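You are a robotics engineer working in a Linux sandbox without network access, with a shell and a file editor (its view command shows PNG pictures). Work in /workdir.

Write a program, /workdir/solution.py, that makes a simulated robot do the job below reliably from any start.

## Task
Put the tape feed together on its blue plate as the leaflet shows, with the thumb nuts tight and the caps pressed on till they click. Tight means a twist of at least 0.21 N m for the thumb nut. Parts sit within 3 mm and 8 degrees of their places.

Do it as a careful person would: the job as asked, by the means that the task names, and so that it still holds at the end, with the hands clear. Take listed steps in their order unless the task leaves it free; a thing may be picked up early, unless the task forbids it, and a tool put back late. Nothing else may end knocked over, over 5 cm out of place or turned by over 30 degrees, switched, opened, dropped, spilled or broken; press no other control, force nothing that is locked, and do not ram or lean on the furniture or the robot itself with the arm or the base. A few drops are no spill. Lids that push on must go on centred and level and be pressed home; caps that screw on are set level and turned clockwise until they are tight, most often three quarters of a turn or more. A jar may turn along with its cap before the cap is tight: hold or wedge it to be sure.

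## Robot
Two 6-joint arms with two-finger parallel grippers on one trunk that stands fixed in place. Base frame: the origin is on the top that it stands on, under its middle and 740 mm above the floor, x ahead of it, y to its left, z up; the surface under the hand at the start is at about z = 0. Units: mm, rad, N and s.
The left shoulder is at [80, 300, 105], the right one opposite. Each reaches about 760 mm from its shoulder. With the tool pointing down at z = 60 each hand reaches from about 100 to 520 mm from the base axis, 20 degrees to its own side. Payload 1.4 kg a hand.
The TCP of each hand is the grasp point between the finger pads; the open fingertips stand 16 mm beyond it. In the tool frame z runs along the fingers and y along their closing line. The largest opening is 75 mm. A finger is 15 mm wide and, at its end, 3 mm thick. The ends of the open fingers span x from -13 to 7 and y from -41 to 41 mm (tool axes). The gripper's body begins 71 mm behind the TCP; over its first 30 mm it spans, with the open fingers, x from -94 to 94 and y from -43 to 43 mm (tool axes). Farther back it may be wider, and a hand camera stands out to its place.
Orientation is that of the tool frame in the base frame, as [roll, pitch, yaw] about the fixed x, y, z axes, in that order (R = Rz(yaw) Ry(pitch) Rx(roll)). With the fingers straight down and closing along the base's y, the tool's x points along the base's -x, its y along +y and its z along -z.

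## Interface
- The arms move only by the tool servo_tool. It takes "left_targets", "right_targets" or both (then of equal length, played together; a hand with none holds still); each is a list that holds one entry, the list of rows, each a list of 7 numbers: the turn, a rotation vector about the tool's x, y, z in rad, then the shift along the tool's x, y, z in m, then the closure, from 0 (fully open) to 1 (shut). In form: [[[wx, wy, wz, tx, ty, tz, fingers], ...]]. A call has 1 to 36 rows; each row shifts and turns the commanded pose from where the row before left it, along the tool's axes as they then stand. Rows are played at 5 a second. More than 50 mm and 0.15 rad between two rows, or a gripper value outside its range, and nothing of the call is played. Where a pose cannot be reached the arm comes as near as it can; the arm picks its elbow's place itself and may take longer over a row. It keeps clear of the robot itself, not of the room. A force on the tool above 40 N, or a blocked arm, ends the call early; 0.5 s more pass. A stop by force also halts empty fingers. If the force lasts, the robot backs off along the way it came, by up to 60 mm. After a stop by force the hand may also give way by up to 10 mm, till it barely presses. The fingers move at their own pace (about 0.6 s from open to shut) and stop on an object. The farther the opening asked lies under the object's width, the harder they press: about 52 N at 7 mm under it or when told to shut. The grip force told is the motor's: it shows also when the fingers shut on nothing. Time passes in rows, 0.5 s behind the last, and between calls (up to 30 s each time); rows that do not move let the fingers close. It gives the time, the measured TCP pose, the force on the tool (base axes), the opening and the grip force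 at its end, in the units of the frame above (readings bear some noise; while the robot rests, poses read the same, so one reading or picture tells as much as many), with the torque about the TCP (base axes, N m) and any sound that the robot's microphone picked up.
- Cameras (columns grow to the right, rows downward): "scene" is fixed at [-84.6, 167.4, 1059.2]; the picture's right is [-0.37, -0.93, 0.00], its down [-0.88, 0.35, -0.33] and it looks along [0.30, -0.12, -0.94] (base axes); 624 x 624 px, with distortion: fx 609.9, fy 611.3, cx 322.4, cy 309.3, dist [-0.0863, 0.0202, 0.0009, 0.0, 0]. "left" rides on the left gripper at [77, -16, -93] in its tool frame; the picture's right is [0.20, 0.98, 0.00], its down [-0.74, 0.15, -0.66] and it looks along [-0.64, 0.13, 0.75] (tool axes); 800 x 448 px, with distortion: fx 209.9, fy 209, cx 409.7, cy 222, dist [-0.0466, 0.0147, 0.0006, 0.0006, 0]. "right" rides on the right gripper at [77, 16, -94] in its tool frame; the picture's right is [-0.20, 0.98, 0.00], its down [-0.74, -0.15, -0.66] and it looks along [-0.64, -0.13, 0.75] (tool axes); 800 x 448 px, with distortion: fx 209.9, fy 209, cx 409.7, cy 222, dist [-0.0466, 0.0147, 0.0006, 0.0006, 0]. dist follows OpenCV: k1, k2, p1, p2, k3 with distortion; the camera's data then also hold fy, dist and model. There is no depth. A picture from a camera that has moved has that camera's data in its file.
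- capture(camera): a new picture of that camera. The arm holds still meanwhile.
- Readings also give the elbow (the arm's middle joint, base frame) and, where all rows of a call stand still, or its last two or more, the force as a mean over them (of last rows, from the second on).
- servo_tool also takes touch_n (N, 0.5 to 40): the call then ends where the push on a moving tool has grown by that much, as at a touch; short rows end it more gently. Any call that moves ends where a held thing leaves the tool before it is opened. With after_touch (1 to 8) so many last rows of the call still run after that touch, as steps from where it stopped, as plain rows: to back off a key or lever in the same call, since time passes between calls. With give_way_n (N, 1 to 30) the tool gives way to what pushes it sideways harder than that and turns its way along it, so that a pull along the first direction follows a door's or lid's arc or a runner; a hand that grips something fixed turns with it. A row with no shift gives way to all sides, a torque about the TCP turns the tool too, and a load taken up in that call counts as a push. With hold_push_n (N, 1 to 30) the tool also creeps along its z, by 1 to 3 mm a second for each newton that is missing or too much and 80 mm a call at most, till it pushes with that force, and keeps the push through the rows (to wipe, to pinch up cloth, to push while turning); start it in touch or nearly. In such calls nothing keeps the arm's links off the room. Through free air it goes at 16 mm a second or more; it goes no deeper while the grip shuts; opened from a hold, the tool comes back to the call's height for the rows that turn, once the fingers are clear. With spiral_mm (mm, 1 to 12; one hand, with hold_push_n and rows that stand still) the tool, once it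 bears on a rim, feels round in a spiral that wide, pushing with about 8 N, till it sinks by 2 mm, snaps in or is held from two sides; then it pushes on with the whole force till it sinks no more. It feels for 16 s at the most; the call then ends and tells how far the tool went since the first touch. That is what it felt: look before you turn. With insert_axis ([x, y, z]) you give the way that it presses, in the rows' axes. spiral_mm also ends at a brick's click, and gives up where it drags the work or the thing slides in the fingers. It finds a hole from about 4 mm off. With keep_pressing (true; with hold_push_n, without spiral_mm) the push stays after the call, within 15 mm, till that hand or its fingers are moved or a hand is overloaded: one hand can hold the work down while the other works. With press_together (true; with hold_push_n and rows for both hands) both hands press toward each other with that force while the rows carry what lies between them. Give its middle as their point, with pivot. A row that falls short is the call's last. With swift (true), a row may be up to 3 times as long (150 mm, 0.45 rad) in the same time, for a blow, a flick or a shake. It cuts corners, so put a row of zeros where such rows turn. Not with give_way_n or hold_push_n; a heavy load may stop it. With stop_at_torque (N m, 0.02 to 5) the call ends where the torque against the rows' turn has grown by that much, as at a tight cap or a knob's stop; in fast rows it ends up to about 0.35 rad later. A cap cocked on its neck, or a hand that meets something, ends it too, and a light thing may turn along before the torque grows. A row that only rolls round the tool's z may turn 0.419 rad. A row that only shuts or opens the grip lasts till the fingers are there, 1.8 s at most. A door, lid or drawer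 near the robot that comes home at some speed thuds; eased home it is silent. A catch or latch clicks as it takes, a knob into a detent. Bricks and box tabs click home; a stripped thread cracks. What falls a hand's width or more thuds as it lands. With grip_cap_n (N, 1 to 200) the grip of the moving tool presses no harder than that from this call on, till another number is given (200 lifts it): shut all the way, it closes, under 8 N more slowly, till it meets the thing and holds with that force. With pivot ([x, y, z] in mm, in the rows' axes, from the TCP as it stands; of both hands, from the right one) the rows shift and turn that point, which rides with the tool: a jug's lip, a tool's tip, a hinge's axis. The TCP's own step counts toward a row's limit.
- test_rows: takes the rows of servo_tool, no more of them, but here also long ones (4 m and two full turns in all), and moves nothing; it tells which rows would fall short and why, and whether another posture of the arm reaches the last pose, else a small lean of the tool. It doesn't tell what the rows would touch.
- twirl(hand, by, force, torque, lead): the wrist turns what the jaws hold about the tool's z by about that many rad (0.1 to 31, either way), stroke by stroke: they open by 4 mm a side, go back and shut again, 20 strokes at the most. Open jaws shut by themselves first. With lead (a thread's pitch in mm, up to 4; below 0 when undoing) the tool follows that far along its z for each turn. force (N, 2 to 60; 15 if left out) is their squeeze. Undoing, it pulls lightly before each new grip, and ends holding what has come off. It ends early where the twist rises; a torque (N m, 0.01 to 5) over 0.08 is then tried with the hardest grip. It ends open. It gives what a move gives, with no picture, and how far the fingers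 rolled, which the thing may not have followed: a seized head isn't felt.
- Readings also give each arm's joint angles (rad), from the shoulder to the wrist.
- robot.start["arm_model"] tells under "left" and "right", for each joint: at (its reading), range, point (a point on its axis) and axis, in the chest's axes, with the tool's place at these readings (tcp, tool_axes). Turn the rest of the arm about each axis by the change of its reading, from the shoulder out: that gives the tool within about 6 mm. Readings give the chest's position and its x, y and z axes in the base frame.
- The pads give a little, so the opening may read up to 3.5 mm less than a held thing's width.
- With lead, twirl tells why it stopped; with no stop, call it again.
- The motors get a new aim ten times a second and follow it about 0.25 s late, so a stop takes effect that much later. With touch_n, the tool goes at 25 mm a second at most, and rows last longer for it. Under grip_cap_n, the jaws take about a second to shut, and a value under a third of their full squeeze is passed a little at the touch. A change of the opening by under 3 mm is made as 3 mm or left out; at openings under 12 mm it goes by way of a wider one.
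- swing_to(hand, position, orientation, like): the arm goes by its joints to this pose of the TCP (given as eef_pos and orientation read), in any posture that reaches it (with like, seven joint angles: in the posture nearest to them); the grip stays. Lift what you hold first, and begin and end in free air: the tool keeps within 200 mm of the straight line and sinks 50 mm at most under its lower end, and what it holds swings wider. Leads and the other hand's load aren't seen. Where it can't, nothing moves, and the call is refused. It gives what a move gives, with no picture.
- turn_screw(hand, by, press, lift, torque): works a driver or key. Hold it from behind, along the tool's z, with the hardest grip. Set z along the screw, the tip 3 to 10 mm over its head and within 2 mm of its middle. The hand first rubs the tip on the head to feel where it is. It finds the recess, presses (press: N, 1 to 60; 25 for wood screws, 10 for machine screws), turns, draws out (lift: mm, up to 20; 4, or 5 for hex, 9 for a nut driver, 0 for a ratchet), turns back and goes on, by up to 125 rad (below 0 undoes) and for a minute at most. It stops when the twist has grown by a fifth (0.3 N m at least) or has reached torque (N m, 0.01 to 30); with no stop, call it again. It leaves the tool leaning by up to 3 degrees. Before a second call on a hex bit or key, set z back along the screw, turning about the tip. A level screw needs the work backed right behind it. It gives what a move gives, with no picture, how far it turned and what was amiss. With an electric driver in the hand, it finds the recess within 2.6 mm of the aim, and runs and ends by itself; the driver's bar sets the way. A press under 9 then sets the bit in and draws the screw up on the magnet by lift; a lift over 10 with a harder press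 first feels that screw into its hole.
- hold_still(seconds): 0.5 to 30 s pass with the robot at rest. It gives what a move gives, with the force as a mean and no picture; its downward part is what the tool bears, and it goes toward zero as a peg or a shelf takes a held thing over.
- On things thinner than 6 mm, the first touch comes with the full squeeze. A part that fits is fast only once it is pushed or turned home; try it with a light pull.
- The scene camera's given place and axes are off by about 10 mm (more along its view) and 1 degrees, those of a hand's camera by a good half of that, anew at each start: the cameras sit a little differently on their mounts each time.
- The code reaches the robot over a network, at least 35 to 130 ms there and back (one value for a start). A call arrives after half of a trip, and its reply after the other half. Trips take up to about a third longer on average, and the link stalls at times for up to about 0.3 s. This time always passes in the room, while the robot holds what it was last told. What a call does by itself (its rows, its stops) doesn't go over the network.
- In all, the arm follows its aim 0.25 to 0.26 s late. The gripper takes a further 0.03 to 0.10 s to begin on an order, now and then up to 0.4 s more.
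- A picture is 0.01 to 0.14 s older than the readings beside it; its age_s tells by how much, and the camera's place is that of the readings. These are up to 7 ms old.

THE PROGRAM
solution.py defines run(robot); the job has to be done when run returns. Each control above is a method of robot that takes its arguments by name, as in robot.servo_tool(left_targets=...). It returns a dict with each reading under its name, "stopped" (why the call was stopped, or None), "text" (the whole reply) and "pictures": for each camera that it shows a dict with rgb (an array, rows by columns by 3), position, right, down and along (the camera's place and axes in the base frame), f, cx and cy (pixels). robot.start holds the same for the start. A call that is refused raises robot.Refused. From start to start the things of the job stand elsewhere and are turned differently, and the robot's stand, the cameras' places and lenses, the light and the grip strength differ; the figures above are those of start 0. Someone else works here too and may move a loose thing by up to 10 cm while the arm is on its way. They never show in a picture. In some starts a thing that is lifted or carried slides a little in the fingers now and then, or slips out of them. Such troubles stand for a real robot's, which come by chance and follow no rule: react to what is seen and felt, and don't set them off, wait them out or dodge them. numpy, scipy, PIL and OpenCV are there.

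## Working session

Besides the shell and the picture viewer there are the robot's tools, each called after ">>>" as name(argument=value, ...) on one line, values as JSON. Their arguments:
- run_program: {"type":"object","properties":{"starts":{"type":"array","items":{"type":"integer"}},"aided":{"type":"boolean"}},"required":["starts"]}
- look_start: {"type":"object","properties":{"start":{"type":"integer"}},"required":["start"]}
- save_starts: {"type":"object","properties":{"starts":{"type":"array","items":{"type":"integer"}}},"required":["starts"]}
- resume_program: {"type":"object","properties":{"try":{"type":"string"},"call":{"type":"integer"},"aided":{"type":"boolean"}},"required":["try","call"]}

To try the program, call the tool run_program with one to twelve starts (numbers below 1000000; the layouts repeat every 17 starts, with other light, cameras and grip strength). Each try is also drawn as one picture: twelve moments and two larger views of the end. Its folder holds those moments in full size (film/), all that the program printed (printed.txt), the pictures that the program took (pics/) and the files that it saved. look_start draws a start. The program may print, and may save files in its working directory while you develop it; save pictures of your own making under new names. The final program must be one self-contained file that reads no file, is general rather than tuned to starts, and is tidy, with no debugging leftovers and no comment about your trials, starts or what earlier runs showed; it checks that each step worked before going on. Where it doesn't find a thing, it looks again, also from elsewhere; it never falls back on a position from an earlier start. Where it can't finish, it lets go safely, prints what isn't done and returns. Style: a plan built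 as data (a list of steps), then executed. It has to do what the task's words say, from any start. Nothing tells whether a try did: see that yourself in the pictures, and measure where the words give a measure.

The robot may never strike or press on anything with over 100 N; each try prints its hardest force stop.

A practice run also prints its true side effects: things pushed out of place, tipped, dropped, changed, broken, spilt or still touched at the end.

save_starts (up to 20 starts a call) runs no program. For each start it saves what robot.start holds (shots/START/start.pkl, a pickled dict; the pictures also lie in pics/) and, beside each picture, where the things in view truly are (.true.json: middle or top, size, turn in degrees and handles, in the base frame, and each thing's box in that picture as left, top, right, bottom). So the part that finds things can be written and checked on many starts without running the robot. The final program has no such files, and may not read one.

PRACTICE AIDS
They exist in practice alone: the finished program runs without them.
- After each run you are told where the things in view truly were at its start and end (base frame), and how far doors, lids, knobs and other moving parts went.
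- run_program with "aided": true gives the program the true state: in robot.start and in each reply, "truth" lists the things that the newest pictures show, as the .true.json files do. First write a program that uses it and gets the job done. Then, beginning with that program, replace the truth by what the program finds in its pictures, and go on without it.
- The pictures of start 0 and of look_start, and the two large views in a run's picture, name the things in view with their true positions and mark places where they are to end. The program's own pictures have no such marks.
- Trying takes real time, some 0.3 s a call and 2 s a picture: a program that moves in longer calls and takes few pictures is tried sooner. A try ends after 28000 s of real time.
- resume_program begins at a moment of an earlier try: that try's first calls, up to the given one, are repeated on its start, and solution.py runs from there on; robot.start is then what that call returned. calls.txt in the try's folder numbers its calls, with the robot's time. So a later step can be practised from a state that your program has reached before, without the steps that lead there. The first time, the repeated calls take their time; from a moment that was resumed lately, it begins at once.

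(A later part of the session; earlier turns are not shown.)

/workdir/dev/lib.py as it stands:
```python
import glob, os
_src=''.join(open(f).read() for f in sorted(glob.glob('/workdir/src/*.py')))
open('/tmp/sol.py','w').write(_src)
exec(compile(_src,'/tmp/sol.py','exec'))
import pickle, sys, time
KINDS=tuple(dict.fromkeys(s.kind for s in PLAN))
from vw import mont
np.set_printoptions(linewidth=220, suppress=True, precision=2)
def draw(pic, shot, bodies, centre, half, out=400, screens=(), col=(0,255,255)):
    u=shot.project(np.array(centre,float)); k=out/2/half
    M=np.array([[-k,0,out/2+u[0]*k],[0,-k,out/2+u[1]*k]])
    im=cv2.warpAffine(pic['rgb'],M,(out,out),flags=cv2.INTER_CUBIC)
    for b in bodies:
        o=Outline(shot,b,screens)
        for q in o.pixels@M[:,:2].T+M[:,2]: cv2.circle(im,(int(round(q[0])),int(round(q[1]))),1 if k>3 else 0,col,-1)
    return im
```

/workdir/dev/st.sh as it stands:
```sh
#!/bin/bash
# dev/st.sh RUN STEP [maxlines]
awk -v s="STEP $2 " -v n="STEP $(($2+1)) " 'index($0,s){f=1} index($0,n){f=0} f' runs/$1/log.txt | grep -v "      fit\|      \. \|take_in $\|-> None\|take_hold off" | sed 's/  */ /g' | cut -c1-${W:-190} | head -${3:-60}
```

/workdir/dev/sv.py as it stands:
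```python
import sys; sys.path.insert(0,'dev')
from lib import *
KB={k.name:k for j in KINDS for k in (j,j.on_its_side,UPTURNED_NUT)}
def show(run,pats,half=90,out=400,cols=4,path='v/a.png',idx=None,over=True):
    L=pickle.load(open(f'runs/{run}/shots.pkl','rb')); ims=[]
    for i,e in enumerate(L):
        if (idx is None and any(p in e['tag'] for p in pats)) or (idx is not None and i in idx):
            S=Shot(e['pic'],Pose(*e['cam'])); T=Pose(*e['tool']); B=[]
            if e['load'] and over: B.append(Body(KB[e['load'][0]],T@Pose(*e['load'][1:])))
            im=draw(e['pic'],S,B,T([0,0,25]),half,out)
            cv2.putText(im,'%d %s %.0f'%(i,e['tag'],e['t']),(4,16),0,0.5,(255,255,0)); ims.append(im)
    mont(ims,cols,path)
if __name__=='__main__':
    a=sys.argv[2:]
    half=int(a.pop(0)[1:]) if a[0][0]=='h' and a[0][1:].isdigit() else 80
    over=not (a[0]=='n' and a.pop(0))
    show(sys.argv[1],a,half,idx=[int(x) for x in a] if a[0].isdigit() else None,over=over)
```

>>> run_program(starts=[95,96,97,98,99,117,118,119,120,121,122,123])

```text
start 95: the program ran to its end; ended at 1289 s after 828 calls; force stops 0; side effects: none; picture: runs/050_start95/film.png
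truly, at the start (base frame, mm): brake washer middle [218.0, 172.0, 4.0], turned 10.0 degrees; reel platter middle [315.0, 200.0, 12.0], turned -107.0 degrees; small tape reel middle [172.0, 96.0, 10.0], turned 177.0 degrees; keeper disc middle [466.0, 282.0, 8.0], turned 127.0 degrees; roller bush middle [286.0, -323.0, 5.0], turned 32.0 degrees; roller bush middle [520.0, -329.0, 5.0], turned -122.0 degrees; drive roller middle [288.0, -183.0, 11.0], turned 23.0 degrees; pinch roller middle [491.0, 7.0, 11.0], turned 104.0 degrees; roller bridge middle [513.0, -243.0, 5.0], turned -104.0 degrees; guide roller middle [184.0, 14.0, 12.0], turned -121.0 degrees; guide roller middle [501.0, -149.0, 12.0], turned -1.0 degrees; tape guide middle [637.0, -195.0, 20.0], turned 84.0 degrees; thumb nut middle [261.0, 324.0, 8.0], turned -94.0 degrees; thumb nut middle [481.0, 168.0, 8.0], turned 17.0 degrees; thumb nut middle [362.0, -206.0, 8.0], turned -100.0 degrees; post cap middle [381.0, -295.0, 8.0], turned 77.0 degrees
truly, at the end (base frame, mm): reel platter middle [379.0, 99.0, 31.0], turned -118.0 degrees; small tape reel middle [380.0, 100.0, 32.0], turned -153.0 degrees; keeper disc middle [380.0, 100.0, 51.0], turned 97.0 degrees; drive roller middle [337.0, -46.0, 33.0], turned -8.0 degrees; pinch roller middle [392.0, -46.0, 33.0], turned 107.0 degrees; roller bridge middle [365.0, -46.0, 50.0], turned -90.0 degrees; guide roller middle [409.0, 8.0, 32.0], turned -151.0 degrees; guide roller middle [317.0, 38.0, 32.0], turned 31.0 degrees; tape guide middle [364.0, -97.0, 32.0], turned 90.0 degrees; thumb nut middle [380.0, 100.0, 66.0], turned -153.0 degrees; thumb nut middle [338.0, -46.0, 62.0], turned -34.0 degrees; thumb nut middle [392.0, -46.0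, 62.0], turned -99.0 degrees; post cap middle [317.0, 38.0, 53.0], turned 129.0 degrees; post cap middle [410.0, 8.0, 53.0], turned 1.0 degrees; white mailer left inner wall middle [110.0, -601.0, 2.0], turned to 0.0 degrees (shut 90.0, open 0.0); long partition middle [229.0, 485.0, 17.0], turned -90.0 degrees
truly, parts that move: white mailer left inner wall turns from 90 (shut) to 0 (open) degrees: 0 at the start, 0 to 0 on the way, 0 at the end
bush on the near axle: the bush is not where it was seen before
bush on the near axle: the bush is not where it was seen before
The tape feed is put together.

start 96: the program ran to its end; ended at 1242 s after 836 calls; force stops 0; side effects: none; picture: runs/050_start96/film.png
truly, at the start (base frame, mm): brake washer middle [236.0, 4.0, 4.0], turned 152.0 degrees; reel platter middle [186.0, -140.0, 12.0], turned -168.0 degrees; small tape reel middle [481.0, -43.0, 10.0], turned 96.0 degrees; keeper disc middle [240.0, 187.0, 8.0], turned 151.0 degrees; roller bush middle [345.0, -525.0, 5.0], turned -137.0 degrees; roller bush middle [362.0, -430.0, 5.0], turned 60.0 degrees; drive roller middle [570.0, -485.0, 11.0], turned 171.0 degrees; pinch roller middle [269.0, -429.0, 11.0], turned -47.0 degrees; roller bridge middle [428.0, -512.0, 5.0], turned -176.0 degrees; guide roller middle [457.0, -203.0, 12.0], turned 76.0 degrees; guide roller middle [191.0, -260.0, 12.0], turned 17.0 degrees; tape guide middle [602.0, -351.0, 20.0], turned 148.0 degrees; thumb nut middle [290.0, -267.0, 8.0], turned 2.0 degrees; thumb nut middle [359.0, -268.0, 8.0], turned 1.0 degrees; thumb nut middle [199.0, -435.0, 8.0], turned 26.0 degrees; post cap middle [337.0, -331.0, 8.0], turned -13.0 degrees
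truly, at the end (base frame, mm): reel platter middle [380.0, -1.0, 31.0], turned -178.0 degrees; small tape reel middle [379.0, -1.0, 32.0], turned 122.0 degrees; keeper disc middle [381.0, 0.0, 51.0], turned 140.0 degrees; drive roller middle [338.0, -146.0, 33.0], turned -155.0 degrees; pinch roller middle [391.0, -146.0, 33.0], turned 27.0 degrees; roller bridge middle [366.0, -146.0, 50.0], turned -90.0 degrees; guide roller middle [410.0, -92.0, 32.0], turned 107.0 degrees; guide roller middle [317.0, -62.0, 32.0], turned 74.0 degrees; tape guide middle [365.0, -196.0, 32.0], turned 90.0 degrees; thumb nut middle [380.0, 0.0, 66.0], turned 10.0 degrees; thumb nut middle [392.0, -146.0, 62.0], turned -26.0 degrees; thumb nut middle [338.0, -146.0, 62.0], turned 84.0 degrees; post cap middle [410.0, -92.0, 53.0], turned 24.0 degrees; post cap middle [317.0, -62.0, 53.0], turned -178.0 degrees; purple sample box middle [235.0, -675.0, 9.0], turned 0.0 degrees; white mailer left inner wall middle [110.0, -701.0, 2.0], turned to 0.0 degrees (shut 90.0, open 0.0)
truly, parts that move: white mailer left inner wall turns from 90 (shut) to 0 (open) degrees: 0 at the start, 0 to 0 on the way, 0 at the end
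thumb nut on the spindle: the thumb nut is not where it was seen before
The tape feed is put together.

start 97: the program ran to its end; ended at 1412 s after 963 calls; force stops 0; side effects: none; picture: runs/050_start97/film.png
truly, at the start (base frame, mm): brake washer middle [267.0, 325.0, 4.0], turned 52.0 degrees; reel platter middle [106.0, 107.0, 12.0], turned -61.0 degrees; small tape reel middle [421.0, 168.0, 10.0], turned 4.0 degrees; keeper disc middle [243.0, 225.0, 8.0], turned 149.0 degrees; roller bush middle [600.0, -269.0, 5.0], turned 177.0 degrees; roller bush middle [397.0, -122.0, 5.0], turned -172.0 degrees; drive roller middle [280.0, -210.0, 11.0], turned 20.0 degrees; pinch roller middle [162.0, -82.0, 11.0], turned 159.0 degrees; roller bridge middle [423.0, 25.0, 5.0], turned -179.0 degrees; guide roller middle [469.0, -284.0, 12.0], turned -36.0 degrees; guide roller middle [379.0, -336.0, 12.0], turned -117.0 degrees; tape guide middle [250.0, -401.0, 20.0], turned 60.0 degrees; thumb nut middle [206.0, -207.0, 8.0], turned -151.0 degrees; thumb nut middle [140.0, 306.0, 8.0], turned 85.0 degrees; thumb nut middle [194.0, 43.0, 8.0], turned -59.0 degrees; post cap middle [352.0, -149.0, 8.0], turned -70.0 degrees
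truly, at the end (base frame, mm): reel platter middle [330.0, 100.0, 31.0], turned -21.0 degrees; small tape reel middle [329.0, 101.0, 32.0], turned -28.0 degrees; keeper disc middle [330.0, 99.0, 51.0], turned 135.0 degrees; drive roller middle [287.0, -46.0, 33.0], turned 0.0 degrees; pinch roller middle [341.0, -46.0, 33.0], turned 135.0 degrees; roller bridge middle [314.0, -46.0, 50.0], turned 90.0 degrees; guide roller middle [267.0, 38.0, 32.0], turned 22.0 degrees; guide roller middle [360.0, 8.0, 32.0], turned -62.0 degrees; tape guide middle [315.0, -96.0, 32.0], turned 89.0 degrees; thumb nut middle [342.0, -46.0, 62.0], turned -164.0 degrees; thumb nut middle [288.0, -46.0, 62.0], turned 141.0 degrees; thumb nut middle [330.0, 100.0, 66.0], turned -20.0 degrees; post cap middle [267.0, 38.0, 53.0], turned 24.0 degrees; post cap middle [360.0, 8.0, 53.0], turned -49.0 degrees; purple sample box middle [185.0, -575.0, 9.0], turned 0.0 degrees; long partition middle [179.0, 485.0, 17.0], turned -90.0 degrees
truly, parts that move: white mailer left inner wall turns from 90 (shut) to 0 (open) degrees: 0 at the start, 0 to 0 on the way, 0 at the end
bush on the far axle: the bush slipped out of the fingers
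bush on the far axle: the bush is not where it was seen before
bush on the far axle: the bush slipped out of the fingers
bush on the near axle: the bush is not where it was seen before
bridge on the axles: the bridge is not where it was seen before
thumb nut on the near axle: the thumb nut slipped out of the fingers
thumb nut on the near axle: the thumb nut is not where it was seen before
The tape feed is put together.

start 98: the program ran to its end; ended at 1714 s after 1214 calls; force stops 0; side effects: none; picture: runs/050_start98/film.png
truly, at the start (base frame, mm): brake washer middle [235.0, -10.0, 4.0], turned -100.0 degrees; reel platter middle [113.0, 96.0, 12.0], turned 32.0 degrees; small tape reel middle [487.0, 154.0, 10.0], turned -83.0 degrees; keeper disc middle [453.0, 244.0, 8.0], turned -97.0 degrees; roller bush middle [494.0, -45.0, 5.0], turned 166.0 degrees; roller bush middle [222.0, -99.0, 5.0], turned -125.0 degrees; drive roller middle [401.0, -281.0, 11.0], turned 60.0 degrees; pinch roller middle [545.0, -328.0, 11.0], turned -118.0 degrees; roller bridge middle [102.0, -157.0, 5.0], turned 62.0 degrees; guide roller middle [202.0, 159.0, 12.0], turned 1.0 degrees; guide roller middle [471.0, -174.0, 12.0], turned -57.0 degrees; tape guide middle [226.0, -275.0, 20.0], turned -68.0 degrees; thumb nut middle [212.0, 87.0, 8.0], turned -132.0 degrees; thumb nut middle [512.0, 75.0, 8.0], turned 150.0 degrees; thumb nut middle [208.0, -177.0, 8.0], turned -58.0 degrees; post cap middle [481.0, -318.0, 8.0], turned 64.0 degrees
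truly, at the end (base frame, mm): reel platter middle [379.0, 100.0, 31.0], turned 73.0 degrees; small tape reel middle [380.0, 101.0, 32.0], turned -96.0 degrees; keeper disc middle [380.0, 101.0, 51.0], turned -119.0 degrees; drive roller middle [338.0, -47.0, 33.0], turned 54.0 degrees; pinch roller middle [392.0, -46.0, 33.0], turned -75.0 degrees; roller bridge middle [364.0, -46.0, 50.0], turned 90.0 degrees; guide roller middle [410.0, 8.0, 32.0], turned -34.0 degrees; guide roller middle [317.0, 39.0, 32.0], turned -31.0 degrees; tape guide middle [364.0, -96.0, 32.0], turned 90.0 degrees; thumb nut middle [380.0, 100.0, 66.0], turned -142.0 degrees; thumb nut middle [338.0, -46.0, 62.0], turned -134.0 degrees; thumb nut middle [392.0, -46.0, 62.0], turned -79.0 degrees; post cap middle [317.0, 38.0, 53.0], turned 120.0 degrees; post cap middle [410.0, 8.0, 53.0], turned 83.0 degrees; purple sample box middle [235.0, -575.0, 9.0], turned 0.0 degrees; white mailer left inner wall middle [110.0, -601.0, 2.0], turned to 0.0 degrees (shut 90.0, open 0.0)
truly, parts that move: white mailer left inner wall turns from 90 (shut) to 0 (open) degrees: 0 at the start, 0 to 0 on the way, 0 at the end; white mailer left back ear turns from 90 (shut) to 0 (open) degrees: 0 at the start, 0 to 0 on the way, 0 at the end
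thumb nut on the near axle: the thumb nut slipped out of the fingers
thumb nut on the near axle: the thumb nut is not where it was seen before
thumb nut on the near axle: the thumb nut is not where it was seen before
thumb nut on the near axle: the thumb nut is not where it was seen before
thumb nut on the near axle: the thumb nut is not where it was seen before
thumb nut on the near axle: the thumb nut is not where it was seen before
thumb nut on the near axle: the thumb nut is not where it was seen before
The tape feed is put together.

start 99: the program ran to its end; ended at 1163 s after 823 calls; force stops 0; side effects: none; picture: runs/050_start99/film.png
truly, at the start (base frame, mm): brake washer middle [179.0, 49.0, 4.0], turned -68.0 degrees; reel platter middle [371.0, 77.0, 12.0], turned 44.0 degrees; small tape reel middle [470.0, -189.0, 10.0], turned -136.0 degrees; keeper disc middle [540.0, 109.0, 8.0], turned -17.0 degrees; roller bush middle [538.0, -523.0, 5.0], turned 42.0 degrees; roller bush middle [249.0, -458.0, 5.0], turned 97.0 degrees; drive roller middle [189.0, -415.0, 11.0], turned -3.0 degrees; pinch roller middle [356.0, -456.0, 11.0], turned -105.0 degrees; roller bridge middle [229.0, -156.0, 5.0], turned -24.0 degrees; guide roller middle [491.0, -351.0, 12.0], turned -26.0 degrees; guide roller middle [359.0, -360.0, 12.0], turned -141.0 degrees; tape guide middle [455.0, -422.0, 20.0], turned 6.0 degrees; thumb nut middle [495.0, -23.0, 8.0], turned -102.0 degrees; thumb nut middle [230.0, -24.0, 8.0], turned -126.0 degrees; thumb nut middle [130.0, -160.0, 8.0], turned -123.0 degrees; post cap middle [238.0, -311.0, 8.0], turned -98.0 degrees
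truly, at the end (base frame, mm): reel platter middle [380.0, -100.0, 31.0], turned 26.0 degrees; small tape reel middle [380.0, -100.0, 32.0], turned -104.0 degrees; keeper disc middle [381.0, -100.0, 51.0], turned -47.0 degrees; drive roller middle [337.0, -246.0, 33.0], turned 35.0 degrees; pinch roller middle [392.0, -246.0, 33.0], turned -83.0 degrees; roller bridge middle [365.0, -245.0, 50.0], turned -90.0 degrees; guide roller middle [317.0, -162.0, 32.0], turned 10.0 degrees; guide roller middle [410.0, -192.0, 32.0], turned -16.0 degrees; tape guide middle [365.0, -296.0, 32.0], turned -91.0 degrees; thumb nut middle [338.0, -246.0, 62.0], turned -130.0 degrees; thumb nut middle [380.0, -100.0, 66.0], turned -176.0 degrees; thumb nut middle [392.0, -246.0, 62.0], turned 177.0 degrees; post cap middle [410.0, -192.0, 53.0], turned -79.0 degrees; post cap middle [317.0, -162.0, 53.0], turned 108.0 degrees; trade case middle [365.0, 540.0, 13.0], turned -90.0 degrees; purple sample box middle [235.0, -775.0, 9.0], turned 0.0 degrees
The tape feed is put together.

start 117: the program ran to its end; ended at 1178 s after 784 calls; force stops 0; side effects: none; picture: runs/050_start117/film.png
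truly, at the start (base frame, mm): brake washer middle [117.0, 187.0, 4.0], turned -117.0 degrees; reel platter middle [283.0, 248.0, 12.0], turned 12.0 degrees; small tape reel middle [492.0, 140.0, 10.0], turned -86.0 degrees; keeper disc middle [451.0, 235.0, 8.0], turned -101.0 degrees; roller bush middle [455.0, -359.0, 5.0], turned -123.0 degrees; roller bush middle [233.0, -167.0, 5.0], turned 5.0 degrees; drive roller middle [237.0, -265.0, 11.0], turned -81.0 degrees; pinch roller middle [436.0, -246.0, 11.0], turned -174.0 degrees; roller bridge middle [197.0, -368.0, 5.0], turned -10.0 degrees; guide roller middle [486.0, 70.0, 12.0], turned -150.0 degrees; guide roller middle [485.0, -126.0, 12.0], turned -126.0 degrees; tape guide middle [116.0, -46.0, 20.0], turned -41.0 degrees; thumb nut middle [178.0, 93.0, 8.0], turned 12.0 degrees; thumb nut middle [235.0, -59.0, 8.0], turned 83.0 degrees; thumb nut middle [306.0, -183.0, 8.0], turned 157.0 degrees; post cap middle [432.0, -305.0, 8.0], turned 36.0 degrees
truly, at the end (base frame, mm): reel platter middle [379.0, 100.0, 31.0], turned -8.0 degrees; small tape reel middle [379.0, 100.0, 32.0], turned -113.0 degrees; keeper disc middle [380.0, 101.0, 51.0], turned -124.0 degrees; drive roller middle [338.0, -46.0, 33.0], turned -81.0 degrees; pinch roller middle [392.0, -47.0, 33.0], turned -161.0 degrees; roller bridge middle [364.0, -47.0, 50.0], turned 90.0 degrees; guide roller middle [317.0, 38.0, 32.0], turned -151.0 degrees; guide roller middle [410.0, 8.0, 32.0], turned -107.0 degrees; tape guide middle [364.0, -96.0, 32.0], turned -90.0 degrees; thumb nut middle [338.0, -46.0, 62.0], turned -37.0 degrees; thumb nut middle [380.0, 100.0, 66.0], turned 95.0 degrees; thumb nut middle [392.0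, -46.0, 62.0], turned 150.0 degrees; post cap middle [410.0, 8.0, 53.0], turned 80.0 degrees; post cap middle [317.0, 38.0, 53.0], turned 124.0 degrees; purple sample box middle [235.0, -575.0, 9.0], turned 0.0 degrees; long partition middle [229.0, 485.0, 17.0], turned -90.0 degrees
pinch roller on the far axle: the pinch roller is not where it was seen before
drive roller on the near axle: the drive roller does not sit in the fingers as it should
The tape feed is put together.

start 118: the program ran to its end; ended at 1163 s after 807 calls; force stops 0; side effects: none; picture: runs/050_start118/film.png
truly, at the start (base frame, mm): brake washer middle [183.0, -111.0, 4.0], turned -69.0 degrees; reel platter middle [256.0, 200.0, 12.0], turned -23.0 degrees; small tape reel middle [475.0, -46.0, 10.0], turned -162.0 degrees; keeper disc middle [514.0, 192.0, 8.0], turned -94.0 degrees; roller bush middle [479.0, -305.0, 5.0], turned -129.0 degrees; roller bush middle [456.0, -116.0, 5.0], turned 71.0 degrees; drive roller middle [223.0, -21.0, 11.0], turned -120.0 degrees; pinch roller middle [347.0, -384.0, 11.0], turned -11.0 degrees; roller bridge middle [193.0, -260.0, 5.0], turned 155.0 degrees; guide roller middle [505.0, -129.0, 12.0], turned 16.0 degrees; guide roller middle [375.0, -286.0, 12.0], turned 176.0 degrees; thumb nut middle [279.0, 78.0, 8.0], turned 7.0 degrees; thumb nut middle [202.0, 50.0, 8.0], turned 177.0 degrees; thumb nut middle [126.0, 49.0, 8.0], turned 60.0 degrees; post cap middle [482.0, -261.0, 8.0], turned -165.0 degrees; post cap middle [432.0, -308.0, 8.0], turned 51.0 degrees
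truly, at the end (base frame, mm): reel platter middle [380.0, 0.0, 31.0], turned -40.0 degrees; small tape reel middle [380.0, -1.0, 32.0], turned -134.0 degrees; keeper disc middle [380.0, 0.0, 51.0], turned -123.0 degrees; drive roller middle [337.0, -146.0, 33.0], turned 178.0 degrees; pinch roller middle [392.0, -146.0, 33.0], turned 49.0 degrees; roller bridge middle [366.0, -146.0, 50.0], turned 90.0 degrees; guide roller middle [317.0, -62.0, 32.0], turned 69.0 degrees; guide roller middle [410.0, -92.0, 32.0], turned -140.0 degrees; tape guide middle [366.0, -195.0, 32.0], turned 90.0 degrees; thumb nut middle [338.0, -146.0, 62.0], turned -59.0 degrees; thumb nut middle [392.0, -146.0, 62.0], turned 113.0 degrees; thumb nut middle [380.0, 0.0, 66.0], turned 3.0 degrees; post cap middle [317.0, -62.0, 53.0], turned -127.0 degrees; post cap middle [410.0, -92.0, 53.0], turned 83.0 degrees; purple sample box middle [235.0, -675.0, 9.0], turned 0.0 degrees; white mailer left inner wall middle [110.0, -701.0, 2.0], turned to 0.0 degrees (shut 90.0, open 0.0)
truly, parts that move: white mailer left inner wall turns from 90 (shut) to 0 (open) degrees: 0 at the start, 0 to 0 on the way, 0 at the end
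bush on the far axle: the bush is not where it was seen before
tape guide on the pins: the fingers met something on their way down to the tape guide
tape guide on the pins: the hand was stopped on its way
The tape feed is put together.

start 119: the program ran to its end; ended at 1194 s after 798 calls; force stops 0; side effects: none; picture: runs/050_start119/film.png
truly, at the start (base frame, mm): brake washer middle [114.0, 108.0, 4.0], turned 109.0 degrees; reel platter middle [285.0, 305.0, 12.0], turned 174.0 degrees; small tape reel middle [453.0, 189.0, 10.0], turned 50.0 degrees; keeper disc middle [464.0, 294.0, 8.0], turned -148.0 degrees; roller bush middle [260.0, -160.0, 5.0], turned 135.0 degrees; roller bush middle [111.0, 37.0, 5.0], turned -130.0 degrees; drive roller middle [477.0, -39.0, 11.0], turned -42.0 degrees; pinch roller middle [417.0, -405.0, 11.0], turned -48.0 degrees; roller bridge middle [239.0, -259.0, 5.0], turned -94.0 degrees; guide roller middle [214.0, 27.0, 12.0], turned 155.0 degrees; guide roller middle [425.0, -146.0, 12.0], turned 112.0 degrees; tape guide middle [495.0, -343.0, 20.0], turned -175.0 degrees; thumb nut middle [340.0, -162.0, 8.0], turned 16.0 degrees; thumb nut middle [479.0, -277.0, 8.0], turned -10.0 degrees; thumb nut middle [191.0, -109.0, 8.0], turned 74.0 degrees; post cap middle [215.0, -201.0, 8.0], turned -176.0 degrees
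truly, at the end (base frame, mm): reel platter middle [379.0, 100.0, 31.0], turned 140.0 degrees; small tape reel middle [379.0, 101.0, 32.0], turned 3.0 degrees; keeper disc middle [380.0, 101.0, 51.0], turned -178.0 degrees; drive roller middle [337.0, -46.0, 33.0], turned -2.0 degrees; pinch roller middle [392.0, -46.0, 33.0], turned 4.0 degrees; roller bridge middle [366.0, -46.0, 50.0], turned -90.0 degrees; guide roller middle [410.0, 8.0, 32.0], turned 133.0 degrees; guide roller middle [317.0, 38.0, 32.0], turned 95.0 degrees; tape guide middle [364.0, -96.0, 32.0], turned -91.0 degrees; thumb nut middle [338.0, -46.0, 62.0], turned -20.0 degrees; thumb nut middle [392.0, -46.0, 62.0], turned 2.0 degrees; thumb nut middle [380.0, 100.0, 66.0], turned 94.0 degrees; post cap middle [317.0, 38.0, 53.0], turned -155.0 degrees; post cap middle [410.0, 8.0, 53.0], turned 124.0 degrees; white mailer left inner wall middle [110.0, -601.0, 2.0], turned to 0.0 degrees (shut 90.0, open 0.0); long partition middle [229.0, 485.0, 17.0], turned -90.0 degrees
truly, parts that move: white mailer left inner wall turns from 90 (shut) to 0 (open) degrees: 0 at the start, 0 to 0 on the way, 0 at the end
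The tape feed is put together.

start 120: the program ran to its end; ended at 1292 s after 865 calls; force stops 0; side effects: none; picture: runs/050_start120/film.png
truly, at the start (base frame, mm): brake washer middle [212.0, 48.0, 4.0], turned 107.0 degrees; reel platter middle [175.0, 294.0, 12.0], turned 14.0 degrees; small tape reel middle [481.0, 192.0, 10.0], turned -105.0 degrees; keeper disc middle [389.0, 337.0, 8.0], turned 126.0 degrees; roller bush middle [292.0, -199.0, 5.0], turned 5.0 degrees; roller bush middle [357.0, -321.0, 5.0], turned 95.0 degrees; drive roller middle [489.0, -126.0, 11.0], turned 115.0 degrees; pinch roller middle [221.0, -284.0, 11.0], turned -52.0 degrees; roller bridge middle [540.0, -316.0, 5.0], turned -130.0 degrees; guide roller middle [118.0, 36.0, 12.0], turned -12.0 degrees; guide roller middle [437.0, -205.0, 12.0], turned -166.0 degrees; tape guide middle [238.0, -102.0, 20.0], turned 52.0 degrees; thumb nut middle [280.0, 359.0, 8.0], turned -15.0 degrees; thumb nut middle [142.0, -87.0, 8.0], turned -178.0 degrees; thumb nut middle [155.0, -176.0, 8.0], turned -5.0 degrees; post cap middle [113.0, -38.0, 8.0], turned 72.0 degrees
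truly, at the end (base frame, mm): reel platter middle [380.0, 150.0, 31.0], turned -42.0 degrees; small tape reel middle [380.0, 150.0, 32.0], turned -116.0 degrees; keeper disc middle [380.0, 151.0, 51.0], turned 93.0 degrees; drive roller middle [337.0, 4.0, 33.0], turned 109.0 degrees; pinch roller middle [392.0, 3.0, 33.0], turned 16.0 degrees; roller bridge middle [366.0, 3.0, 50.0], turned -90.0 degrees; guide roller middle [411.0, 58.0, 32.0], turned 112.0 degrees; guide roller middle [317.0, 88.0, 32.0], turned -124.0 degrees; tape guide middle [364.0, -46.0, 32.0], turned 90.0 degrees; thumb nut middle [392.0, 4.0, 62.0], turned -109.0 degrees; thumb nut middle [380.0, 150.0, 66.0], turned -142.0 degrees; thumb nut middle [338.0, 4.0, 62.0], turned 27.0 degrees; post cap middle [410.0, 58.0, 53.0], turned 120.0 degrees; post cap middle [317.0, 88.0, 53.0], turned 2.0 degrees; long partition middle [229.0, 535.0, 17.0], turned -90.0 degrees; white mailer left inner wall middle [110.0, -551.0, 2.0], turned to 0.0 degrees (shut 90.0, open 0.0)
truly, parts that move: white mailer left inner wall turns from 90 (shut) to 0 (open) degrees: 0 at the start, 0 to 0 on the way, 0 at the end; white mailer left front ear turns from 90 (shut) to 0 (open) degrees: -0 at the start, -0 to -0 on the way, -0 at the end; white mailer left outer wall turns from 90 (shut) to 0 (open) degrees: -0 at the start, -0 to -0 on the way, -0 at the end; white mailer left back ear turns from 90 (shut) to 0 (open) degrees: 0 at the start, 0 to 0 on the way, 0 at the end; white mailer left wall top turns from 90 (shut) to 0 (open) degrees: 0 at the start, 0 to 0 on the way, 0 at the end
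bridge on the axles: the bridge slipped out of the fingers
thumb nut on the spindle: the thumb nut slipped out of the fingers
thumb nut on the near axle: the thumb nut slipped out of the fingers
The tape feed is put together.

start 121: the program ran to its end; ended at 1168 s after 806 calls; force stops 0; side effects: none; picture: runs/050_start121/film.png
truly, at the start (base frame, mm): brake washer middle [439.0, 169.0, 4.0], turned 73.0 degrees; reel platter middle [353.0, 130.0, 12.0], turned 9.0 degrees; small tape reel middle [472.0, 95.0, 10.0], turned -8.0 degrees; keeper disc middle [178.0, 56.0, 8.0], turned -41.0 degrees; roller bush middle [261.0, -172.0, 5.0], turned 165.0 degrees; roller bush middle [478.0, -259.0, 5.0], turned 17.0 degrees; drive roller middle [404.0, -323.0, 11.0], turned 88.0 degrees; pinch roller middle [397.0, -408.0, 11.0], turned -5.0 degrees; roller bridge middle [109.0, -130.0, 5.0], turned -127.0 degrees; guide roller middle [480.0, -169.0, 12.0], turned 54.0 degrees; guide roller middle [480.0, -49.0, 12.0], turned -50.0 degrees; tape guide middle [164.0, -244.0, 20.0], turned -101.0 degrees; thumb nut middle [172.0, -25.0, 8.0], turned -82.0 degrees; thumb nut middle [231.0, -109.0, 8.0], turned -49.0 degrees; thumb nut middle [123.0, 145.0, 8.0], turned 141.0 degrees; post cap middle [315.0, -322.0, 8.0], turned -149.0 degrees
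truly, at the end (base frame, mm): reel platter middle [381.0, 0.0, 31.0], turned -4.0 degrees; small tape reel middle [380.0, 0.0, 32.0], turned -40.0 degrees; keeper disc middle [380.0, 0.0, 51.0], turned -69.0 degrees; drive roller middle [337.0, -146.0, 33.0], turned 91.0 degrees; pinch roller middle [392.0, -146.0, 33.0], turned 55.0 degrees; roller bridge middle [366.0, -146.0, 50.0], turned 90.0 degrees; guide roller middle [410.0, -92.0, 32.0], turned 84.0 degrees; guide roller middle [317.0, -61.0, 32.0], turned -38.0 degrees; tape guide middle [366.0, -196.0, 32.0], turned 90.0 degrees; thumb nut middle [380.0, 0.0, 66.0], turned -136.0 degrees; thumb nut middle [392.0, -146.0, 62.0], turned -94.0 degrees; thumb nut middle [338.0, -146.0, 62.0], turned 69.0 degrees; post cap middle [410.0, -92.0, 53.0], turned -82.0 degrees; post cap middle [317.0, -62.0, 53.0], turned -92.0 degrees; purple sample box middle [235.0, -675.0, 9.0], turned 0.0 degrees; white mailer left inner wall middle [110.0, -701.0, 2.0], turned to 0.0 degrees (shut 90.0, open 0.0)
truly, parts that move: white mailer left inner wall turns from 90 (shut) to 0 (open) degrees: 0 at the start, 0 to 0 on the way, 0 at the end
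The tape feed is put together.

start 122: the program ran to its end; ended at 1168 s after 846 calls; force stops 0; side effects: none; picture: runs/050_start122/film.png
truly, at the start (base frame, mm): brake washer middle [465.0, 323.0, 4.0], turned 92.0 degrees; reel platter middle [340.0, 235.0, 12.0], turned -90.0 degrees; small tape reel middle [486.0, 73.0, 10.0], turned -11.0 degrees; keeper disc middle [203.0, 241.0, 8.0], turned 171.0 degrees; roller bush middle [276.0, -360.0, 5.0], turned 36.0 degrees; roller bush middle [364.0, -182.0, 5.0], turned 89.0 degrees; drive roller middle [198.0, -25.0, 11.0], turned -7.0 degrees; pinch roller middle [455.0, -312.0, 11.0], turned 171.0 degrees; roller bridge middle [448.0, -147.0, 5.0], turned 91.0 degrees; guide roller middle [190.0, 38.0, 12.0], turned -103.0 degrees; guide roller middle [242.0, -252.0, 12.0], turned -162.0 degrees; tape guide middle [203.0, -112.0, 20.0], turned 45.0 degrees; thumb nut middle [459.0, -87.0, 8.0], turned -133.0 degrees; thumb nut middle [494.0, 262.0, 8.0], turned 110.0 degrees; thumb nut middle [469.0, 180.0, 8.0], turned -76.0 degrees; post cap middle [361.0, -249.0, 8.0], turned 53.0 degrees
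truly, at the end (base frame, mm): reel platter middle [380.0, 100.0, 31.0], turned -109.0 degrees; small tape reel middle [381.0, 100.0, 32.0], turned -47.0 degrees; keeper disc middle [379.0, 100.0, 51.0], turned 130.0 degrees; drive roller middle [338.0, -46.0, 33.0], turned -75.0 degrees; pinch roller middle [393.0, -46.0, 33.0], turned -148.0 degrees; roller bridge middle [364.0, -46.0, 50.0], turned 90.0 degrees; guide roller middle [317.0, 38.0, 32.0], turned -84.0 degrees; guide roller middle [410.0, 8.0, 32.0], turned -135.0 degrees; tape guide middle [364.0, -96.0, 32.0], turned 90.0 degrees; thumb nut middle [392.0, -46.0, 62.0], turned -111.0 degrees; thumb nut middle [380.0, 100.0, 66.0], turned 54.0 degrees; thumb nut middle [338.0, -46.0, 62.0], turned -130.0 degrees; post cap middle [410.0, 8.0, 53.0], turned 86.0 degrees; post cap middle [317.0, 38.0, 53.0], turned -47.0 degrees; purple sample box middle [235.0, -575.0, 9.0], turned 0.0 degrees; white mailer left inner wall middle [110.0, -601.0, 2.0], turned to 0.0 degrees (shut 90.0, open 0.0)
truly, parts that move: white mailer left inner wall turns from 90 (shut) to 0 (open) degrees: 0 at the start, 0 to 0 on the way, 0 at the end
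The tape feed is put together.

start 123: the program ran to its end; ended at 1193 s after 816 calls; force stops 0; side effects: none; picture: runs/050_start123/film.png
truly, at the start (base frame, mm): brake washer middle [174.0, 140.0, 4.0], turned 107.0 degrees; reel platter middle [258.0, 248.0, 12.0], turned -106.0 degrees; small tape reel middle [439.0, 81.0, 10.0], turned -88.0 degrees; keeper disc middle [453.0, 181.0, 8.0], turned -105.0 degrees; roller bush middle [264.0, -225.0, 5.0], turned -87.0 degrees; roller bush middle [358.0, -230.0, 5.0], turned -53.0 degrees; drive roller middle [207.0, -330.0, 11.0], turned -14.0 degrees; pinch roller middle [191.0, -184.0, 11.0], turned 130.0 degrees; roller bridge middle [436.0, -136.0, 5.0], turned -26.0 degrees; guide roller middle [507.0, -387.0, 12.0], turned 46.0 degrees; guide roller middle [91.0, -56.0, 12.0], turned -154.0 degrees; tape guide middle [344.0, -377.0, 20.0], turned 2.0 degrees; thumb nut middle [116.0, 221.0, 8.0], turned -52.0 degrees; thumb nut middle [293.0, 160.0, 8.0], turned -94.0 degrees; thumb nut middle [49.0, 74.0, 8.0], turned 177.0 degrees; post cap middle [288.0, -293.0, 8.0], turned 111.0 degrees
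truly, at the end (base frame, mm): reel platter middle [329.0, 50.0, 31.0], turned -135.0 degrees; small tape reel middle [329.0, 51.0, 32.0], turned -116.0 degrees; keeper disc middle [330.0, 51.0, 51.0], turned -130.0 degrees; roller bush middle [288.0, -96.0, 17.0], turned -33.0 degrees; drive roller middle [287.0, -96.0, 33.0], turned 28.0 degrees; pinch roller middle [342.0, -96.0, 33.0], turned 136.0 degrees; roller bridge middle [316.0, -95.0, 50.0], turned -90.0 degrees; guide roller middle [360.0, -42.0, 32.0], turned 100.0 degrees; guide roller middle [267.0, -12.0, 32.0], turned 145.0 degrees; tape guide middle [315.0, -146.0, 32.0], turned 90.0 degrees; thumb nut middle [288.0, -96.0, 62.0], turned -170.0 degrees; thumb nut middle [330.0, 50.0, 66.0], turned -129.0 degrees; thumb nut middle [342.0, -96.0, 62.0], turned 163.0 degrees; post cap middle [360.0, -42.0, 53.0], turned 150.0 degrees; post cap middle [267.0, -12.0, 53.0], turned -80.0 degrees; purple sample box middle [185.0, -625.0, 9.0], turned 0.0 degrees
The tape feed is put together.
```

```bash
cd /workdir; W=250 dev/st.sh 050_start98 16 110 | grep -v "shot .*search"
```

```text
 972 STEP 16 thumb nut on the near axle
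 980 allowed_move -> cost 4.4 left lean 0.36 grip(27.5,0) from [521.9 51.9 0.1] yaw 0.05 score 0.91 to [140. 0. 0.] yaw -1.31 final False
 986 shot 104 16:pick_up
 986 take_in thumb nut 521,53 0.90
 991 shot 105 16:pick_up
 997 shot 106 16:pick_up
 1000 >> stopped in row 10 (left hand): the held thing left the tool; the commanded pose is now the measured one ['stopped in row 10 (left hand): the held thing left the tool; the commanded pose is now the measured one']
 1000 set_down !! Slip('the thumb nut slipped out of the fingers')
 1008 take_in thumb nut 332,-17 0.94
 1008 allowed_move -> cost 1.3 right lean 0.12 grip(27.5,0) from [332.2 -17.3 11.8] yaw 1.88 score 0.94 to [340. -61. 54.6] yaw 0.71 final True
 1018 shot 107 16:pick_up
 1018 take_in thumb nut 333,-24 0.79
 1018 pick_up !! Mishap('the thumb nut is not where it was seen before')
 1028 allowed_move -> cost 3.4 left lean 0.00 grip(27.5,0) from [333.1 -24.3 14.9] yaw -1.46 score 0.79 to [140. 0. 0.] yaw -1.31 final False
 1034 shot 108 16:pick_up
 1034 pick_up !! Mishap('the thumb nut is not where it was seen before')
 1042 take_in thumb nut 332,-17 1.00
 1042 allowed_move -> cost 1.5 right lean 0.12 grip(27.5,0) from [332.2 -17.3 11.8] yaw 1.61 score 1.00 to [340. -61. 54.6] yaw 0.71 final True
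 1051 shot 109 16:pick_up
 1051 take_in upturned thumb nut 333,-18 0.49
 1051 pick_up !! Mishap('the thumb nut is not where it was seen before')
 1060 take_in thumb nut 332,-17 0.92
 1060 allowed_move -> cost 3.4 right lean 0.12 grip(27.5,0) from [332.2 -17.3 11.8] yaw 1.88 score 0.92 to [340. -61. 54.6] yaw 0.71 final True
 1070 shot 110 16:pick_up
 1070 take_in upturned thumb nut 334,-19 0.48
 1070 pick_up !! Mishap('the thumb nut is not where it was seen before')
 1079 take_in thumb nut 332,-17 0.98
 1079 allowed_move -> cost 3.5 right lean 0.12 grip(27.5,0) from [332.3 -17.3 11.8] yaw 2.15 score 0.98 to [340. -61. 54.6] yaw 0.71 final True
 1094 shot 111 16:pick_up
 1094 take_in upturned thumb nut 333,-18 0.59
 1094 pick_up !! Mishap('the thumb nut is not where it was seen before')
 1108 take_in thumb nut 332,-17 0.98
 1116 take_in thumb nut 331,-20 0.81
 1119 take_in upturned thumb nut 333,-17 0.61
 1131 take_in upturned thumb nut 335,-16 0.72
 1156 take_in thumb nut 331,-13 0.77 | thumb nut 364,-36 0.48
 1160 take_in upturned thumb nut 333,-16 0.59
 1167 take_in thumb nut 318,603 0.42
 1174 take_in upturned thumb nut 336,-18 0.48
 1180 take_in thumb nut on its side 241,422 0.57
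 1189 allowed_move -> cost 8.5 left lean 0.60 grip(27.5,0,LYING) from [333. -17.5 13.2] yaw -1.13 score 0.59 to [340. 200. 0.] yaw -0.34 final False
 1196 shot 128 16:pick_up
 1196 take_in upturned thumb nut 332,-17 0.62
 1200 shot 129 16:pick_up
 1206 shot 130 16:pick_up
 1218 lower -> 0.27
 1220 allowed_move -> cost 2.4 left lean 0.57 grip(27.5,0,LYING) from [340. 200. 0.] yaw 1.01 score 1.00 to [190. 25. 12.9] yaw -1.13 final False
 1227 shot 131 16:pick_up
 1227 take_in upturned thumb nut 339,199 0.98
 1231 shot 132 16:pick_up
 1234 shot 133 16:pick_up
 1248 lower -> 0.62
 1257 allowed_move -> cost 9.9 right lean 0.36 grip(27.5,0) from [190. 25. 0.] yaw 1.19 score 1.00 to [340. -61. 54.6] yaw 0.71 final True
 1263 shot 134 16:pick_up
 1263 take_in thumb nut on its side 185,35 0.95
 1263 pick_up !! Mishap('the thumb nut is not where it was seen before')
 1265 allowed_move -> cost 3.3 right lean 0.70 grip(27.5,0,LYING) from [184.8 34.6 0.2] yaw -1.15 score 0.95 to [ 340. -200. 5.2] yaw 2.13 final False
 1269 shot 135 16:pick_up
 1269 take_in thumb nut on its side 185,33 0.94
 1272 shot 136 16:pick_up
 1278 shot 137 16:pick_up
 1297 lower -> 0.75
 1299 allowed_move -> cost 9.6 right lean 0.36 grip(27.5,0) from [ 340. -200. 0.] yaw 0.34 score 1.00 to [340. -61. 54.6] yaw 0.71 final True
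 1306 shot 138 16:pick_up
 1306 take_in thumb nut 349,-212 0.97
 1311 shot 139 16:pick_up
 1315 shot 140 16:pick_up
 1318 shot 141 16:thread_on
 1325 lower -> 7.23
 1327 shot 142 16:thread_on
 1332 lower -> 5.60
 1334 shot 143 16:thread_on
 1342 lower -> 2.95
 1342 thread_on -> [341.5 -61.8 55.3] yaw 0.70
 1694 >> stopped in row 6 (right hand): the torque grew by the amount asked; the commanded pose is now the measured one ['stopped in row 6 (right hand): the torque grew by the amount asked; the commanded pose is now the measured one']
 1701 >> stopped in row 3 (right hand): the torque grew by the amount asked; the commanded pose is now the measured one ['stopped in row 3 (right hand): the torque grew by the amount asked; the commanded pose is now the measured one']
 1706 tighten -> True
 1708 shot 144 16:height_on_post
 1708 height_on_post -> 0.19
 1714 END
```

```bash
cd /workdir && W=330 dev/st.sh 050_start118 11 40
```

```text
 487 STEP 11 tape guide on the pins
 494 allowed_move -> cost 2.3 right lean 0.00 grip(56.4,0) from [ 135.2 -385.2 0.1] yaw -3.09 score 0.72 to [ 357.1 -204.9 12. ] yaw 3.11 final True
 496 shot 79 11:pick_up
 496 take_in tape guide 137,-379 0.88
 499 >> None ["right hand out of reach, approached as far as the arm can: row 3 (row 3: the arm would meet the robot's body; short by 10.0 mm and 0.0 rad)"]
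 499 pick_up !! Mishap('the fingers met something on their way down to the tape guide')
 500 allowed_move -> cost 2.9 right lean 0.40 grip(56.4,0) from [ 136.7 -379.3 -1.5] yaw -3.10 score 0.88 to [ 357.1 -204.9 12. ] yaw 3.11 final True
 503 >> None ["right hand out of reach, approached as far as the arm can: row 4 (row 4: the arm would meet the robot's body; short by 1.0 mm and 0.087 rad)"]
 503 pick_up !! Mishap('the hand was stopped on its way')
 505 allowed_move -> cost 6.5 right lean 0.40 grip(18,0) from [ 136.7 -379.3 -1.5] yaw 0.04 score 0.88 to [ 340. -300. 0.] yaw -1.57 final False
 513 shot 80 11:pick_up
 513 take_in tape guide 134,-380 0.87
 515 shot 81 11:pick_up
 519 shot 82 11:pick_up
 531 lower -> -0.36
 533 allowed_move -> cost 1.1 right lean 0.00 grip(56.4,0) from [ 340. -300. 0.] yaw -1.57 score 1.00 to [ 357.1 -204.9 12. ] yaw 3.11 final True
 537 shot 83 11:pick_up
 537 take_in cap 472,-272 1.00 | cap 420,-318 0.97 | tape guide 341,-302 0.94
 540 shot 84 11:pick_up
 543 shot 85 11:pick_up
 549 shot 86 11:thread_on
 558 lower -> -0.61
 558 thread_on -> [ 356.7 -203.2 12.2] yaw 3.10
 560 shot 87 11:height_on_post
 560 height_on_post -> 0.15
```

```bash
cd /workdir && python dev/sv.py 050_start98 107 109 110 111 128 129 2>&1 | tail -2; awk '/thread_on -> \[341.5/{f=1} f' runs/050_start98/log.txt | grep "  \. " | cut -c1-175 | awk 'NR<=14 || NR%12==0' | head -50
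```

```text
  1344       . 4 p [-31.7 -68.1  90.7] yaw 0.37 lag [-1.2  0.7  1. ] F [-3.0, -2.4, -1.9] T [0.05, -0.03, 0.05] op 26.2 49.0
  1345       . 1 p [-30.7 -68.3  90.5] yaw 0.35 lag [-0.1  0.5  0.8] F [-0.5, 0.0, 0.2] T [0.02, -0.02, 0.06] op 45.1 0.1
  1346       . 6 p [-27.  -72.7  97.1] yaw 1.13 lag [ 0.9 -1.   0.1] F [-2.1, -1.7, -1.6] T [-0.02, -0.04, 0.0] op 45.1 0.1
  1347       . 1 p [-31.3 -74.9  91.6] yaw 1.14 lag [-2.7 -4.1 -0.4] F [1.5, 0.8, 1.6] T [-0.06, 0.03, -0.03] op 45.1 0.1
  1348       . 1 p [-28.  -72.   90.8] yaw 1.15 lag [-2.9 -4.4 -1.5] F [-2.2, -1.5, -1.0] T [-0.05, 0.04, -0.02] op 45.1 0.0
  1349       . 1 p [-29.2 -71.   91. ] yaw 1.15 lag [-2.8 -1.1 -0.5] F [-2.5, -1.8, -0.5] T [0.03, 0.03, -0.02] op 26.9 44.5
  1351       . 7 p [-32.3 -67.9  90.6] yaw 0.38 lag [-1.9  1.   0.9] F [-2.3, -2.5, -0.1] T [-0.14, 0.12, 0.07] op 26.9 44.7
  1352       . 1 p [-31.5 -68.8  90.2] yaw 0.36 lag [-0.9  0.1  0.5] F [-2.2, -2.4, -0.3] T [-0.01, -0.01, -0.01] op 45.8 0.0
  1354       . 6 p [-25.2 -70.2  97.7] yaw 1.13 lag [2.7 1.7 1. ] F [-2.5, -1.5, -0.8] T [0.01, -0.04, -0.06] op 45.8 0.1
  1354       . 1 p [-29.7 -73.2  91.9] yaw 1.14 lag [0.9 0.2 1. ] F [0.0, 0.9, 1.3] T [-0.05, -0.02, -0.03] op 45.8 0.0
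  1355       . 1 p [-28.8 -73.1  90.6] yaw 1.15 lag [-0.1 -1.2 -0.3] F [-2.2, -2.3, -1.4] T [-0.04, -0.01, -0.03] op 45.8 0.1
  1356       . 1 p [-27.9 -70.8  90.9] yaw 1.15 lag [-0.3 -0.4 -1.1] F [2.9, 1.8, 0.8] T [-0.04, -0.01, 0.02] op 45.8 0.0
  1357       . 1 p [-28.2 -70.5  90.9] yaw 1.15 lag [-0.5  0.1 -0.5] F [2.0, 1.7, 1.5] T [-0.07, 0.0, -0.04] op 26.2 50.8
  1359       . 7 p [-30.9 -67.6  90.2] yaw 0.38 lag [-0.5  1.2  0.7] F [-1.8, -2.7, -0.4] T [-0.14, 0.01, 0.08] op 26.2 50.5
  1371       . 1 p [-29.7 -72.2  91.2] yaw 1.15 lag [-1.1 -0.5 -0.6] F [-1.4, -1.4, 0.8] T [-0.02, -0.03, -0.06] op 25.9 51.0
  1387       . 1 p [-33.2 -69.1  88.8] yaw 0.36 lag [-2.8 -0.1 -0.2] F [-0.2, 0.1, 1.0] T [0.0, 0.05, 0.08] op 46.1 0.0
  1403       . 1 p [-27.1 -71.8  92. ] yaw 1.15 lag [2.9 0.7 0.9] F [-0.7, 0.5, 0.7] T [0.03, -0.04, -0.01] op 45.8 0.1
  1420       . 7 p [-32.4 -67.6  90.7] yaw 0.39 lag [-1.9  1.2  2.5] F [-3.5, -3.3, 4.1] T [0.01, -0.06, 0.05] op 25.9 50.9
  1437       . 6 p [-27.  -72.3  94.3] yaw 1.13 lag [ 0.8 -0.5 -0.7] F [-1.9, -1.3, -1.5] T [0.0, -0.05, -0.01] op 45.1 0.0
  1452       . 6 p [-26.4 -72.1  93.8] yaw 1.13 lag [ 1.5 -0.2 -0.8] F [-2.9, -1.0, -1.1] T [0.02, -0.05, -0.06] op 45.1 0.1
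  1468       . 1 p [-29.3 -72.   89.9] yaw 1.15 lag [-0.7  0.1 -0.3] F [1.5, 2.4, 5.5] T [-0.07, -0.06, -0.07] op 25.9 50.5
  1483       . 1 p [-29.1 -72.5  89.1] yaw 1.15 lag [-0.6 -1.  -0.4] F [1.8, 1.7, 2.6] T [-0.03, 0.02, -0.04] op 26.2 50.8
  1499       . 1 p [-31.4 -68.1  86.5] yaw 0.36 lag [-0.9  0.8 -0.2] F [-1.2, -1.4, -0.4] T [0.05, -0.01, 0.05] op 45.1 0.0
  1515       . 1 p [-27.4 -71.1  89.8] yaw 1.14 lag [1.4 0.  0.3] F [-1.0, -0.4, 0.9] T [-0.01, -0.02, -0.02] op 45.8 0.0
  1532       . 7 p [-33.5 -68.6  87.7] yaw 0.39 lag [-3.1  0.4  1.9] F [-3.4, -3.1, 6.5] T [-0.04, -0.05, 0.06] op 25.9 50.7
  1548       . 5 p [-26.9 -71.5  91.6] yaw 1.13 lag [ 1.   0.4 -0.8] F [-2.8, -2.2, -1.3] T [0.01, -0.04, -0.03] op 46.1 0.1
  1564       . 1 p [-29.2 -72.1  87.3] yaw 1.14 lag [-0.9 -0.7 -1.3] F [-2.0, -1.4, 0.5] T [0.03, -0.2, -0.05] op 26.6 50.9
  1581       . 1 p [-32.2 -67.5  84.6] yaw 0.36 lag [-1.6  1.4  0. ] F [-1.6, -1.2, 0.3] T [0.04, 0.01, 0.02] op 45.8 0.0
  1597       . 6 p [-26.2 -70.9  92. ] yaw 1.13 lag [1.7 1.  0.6] F [-4.0, -2.0, -1.5] T [0.02, -0.03, -0.04] op 45.8 0.0
  1613       . 1 p [-29.3 -72.5  85.9] yaw 1.15 lag [-0.1  0.1 -0.4] F [-2.1, -0.1, 0.0] T [-0.05, -0.02, -0.01] op 26.2 50.2
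  1630       . 1 p [-33.  -69.4  82.6] yaw 0.36 lag [-2.6 -0.4 -1.2] F [0.0, -1.3, -0.7] T [0.02, 0.05, -0.01] op 45.8 0.1
  1647       . 6 p [-25.1 -70.8  89.8] yaw 1.13 lag [ 2.7  1.2 -0.6] F [-4.1, -2.0, -1.1] T [0.0, -0.07, -0.04] op 45.8 0.0
  1662       . 1 p [-29.1 -73.6  85.3] yaw 1.14 lag [ 0.7 -1.1 -0.9] F [1.0, 1.4, 0.3] T [-0.03, -0.01, -0.05] op 45.8 0.1
  1677       . 1 p [-28.6 -73.1  84.8] yaw 1.15 lag [ 1.6 -0.5 -0.2] F [-0.6, 0.1, 0.5] T [-0.01, -0.01, -0.05] op 45.8 0.0
  1694       . 7 p [-31.3 -69.6  83.8] yaw 0.58 lag [0. 0. 0.] F [-0.9, 0.5, 1.5] T [-0.02, 0.04, -0.17] op 26.2 50.8
```

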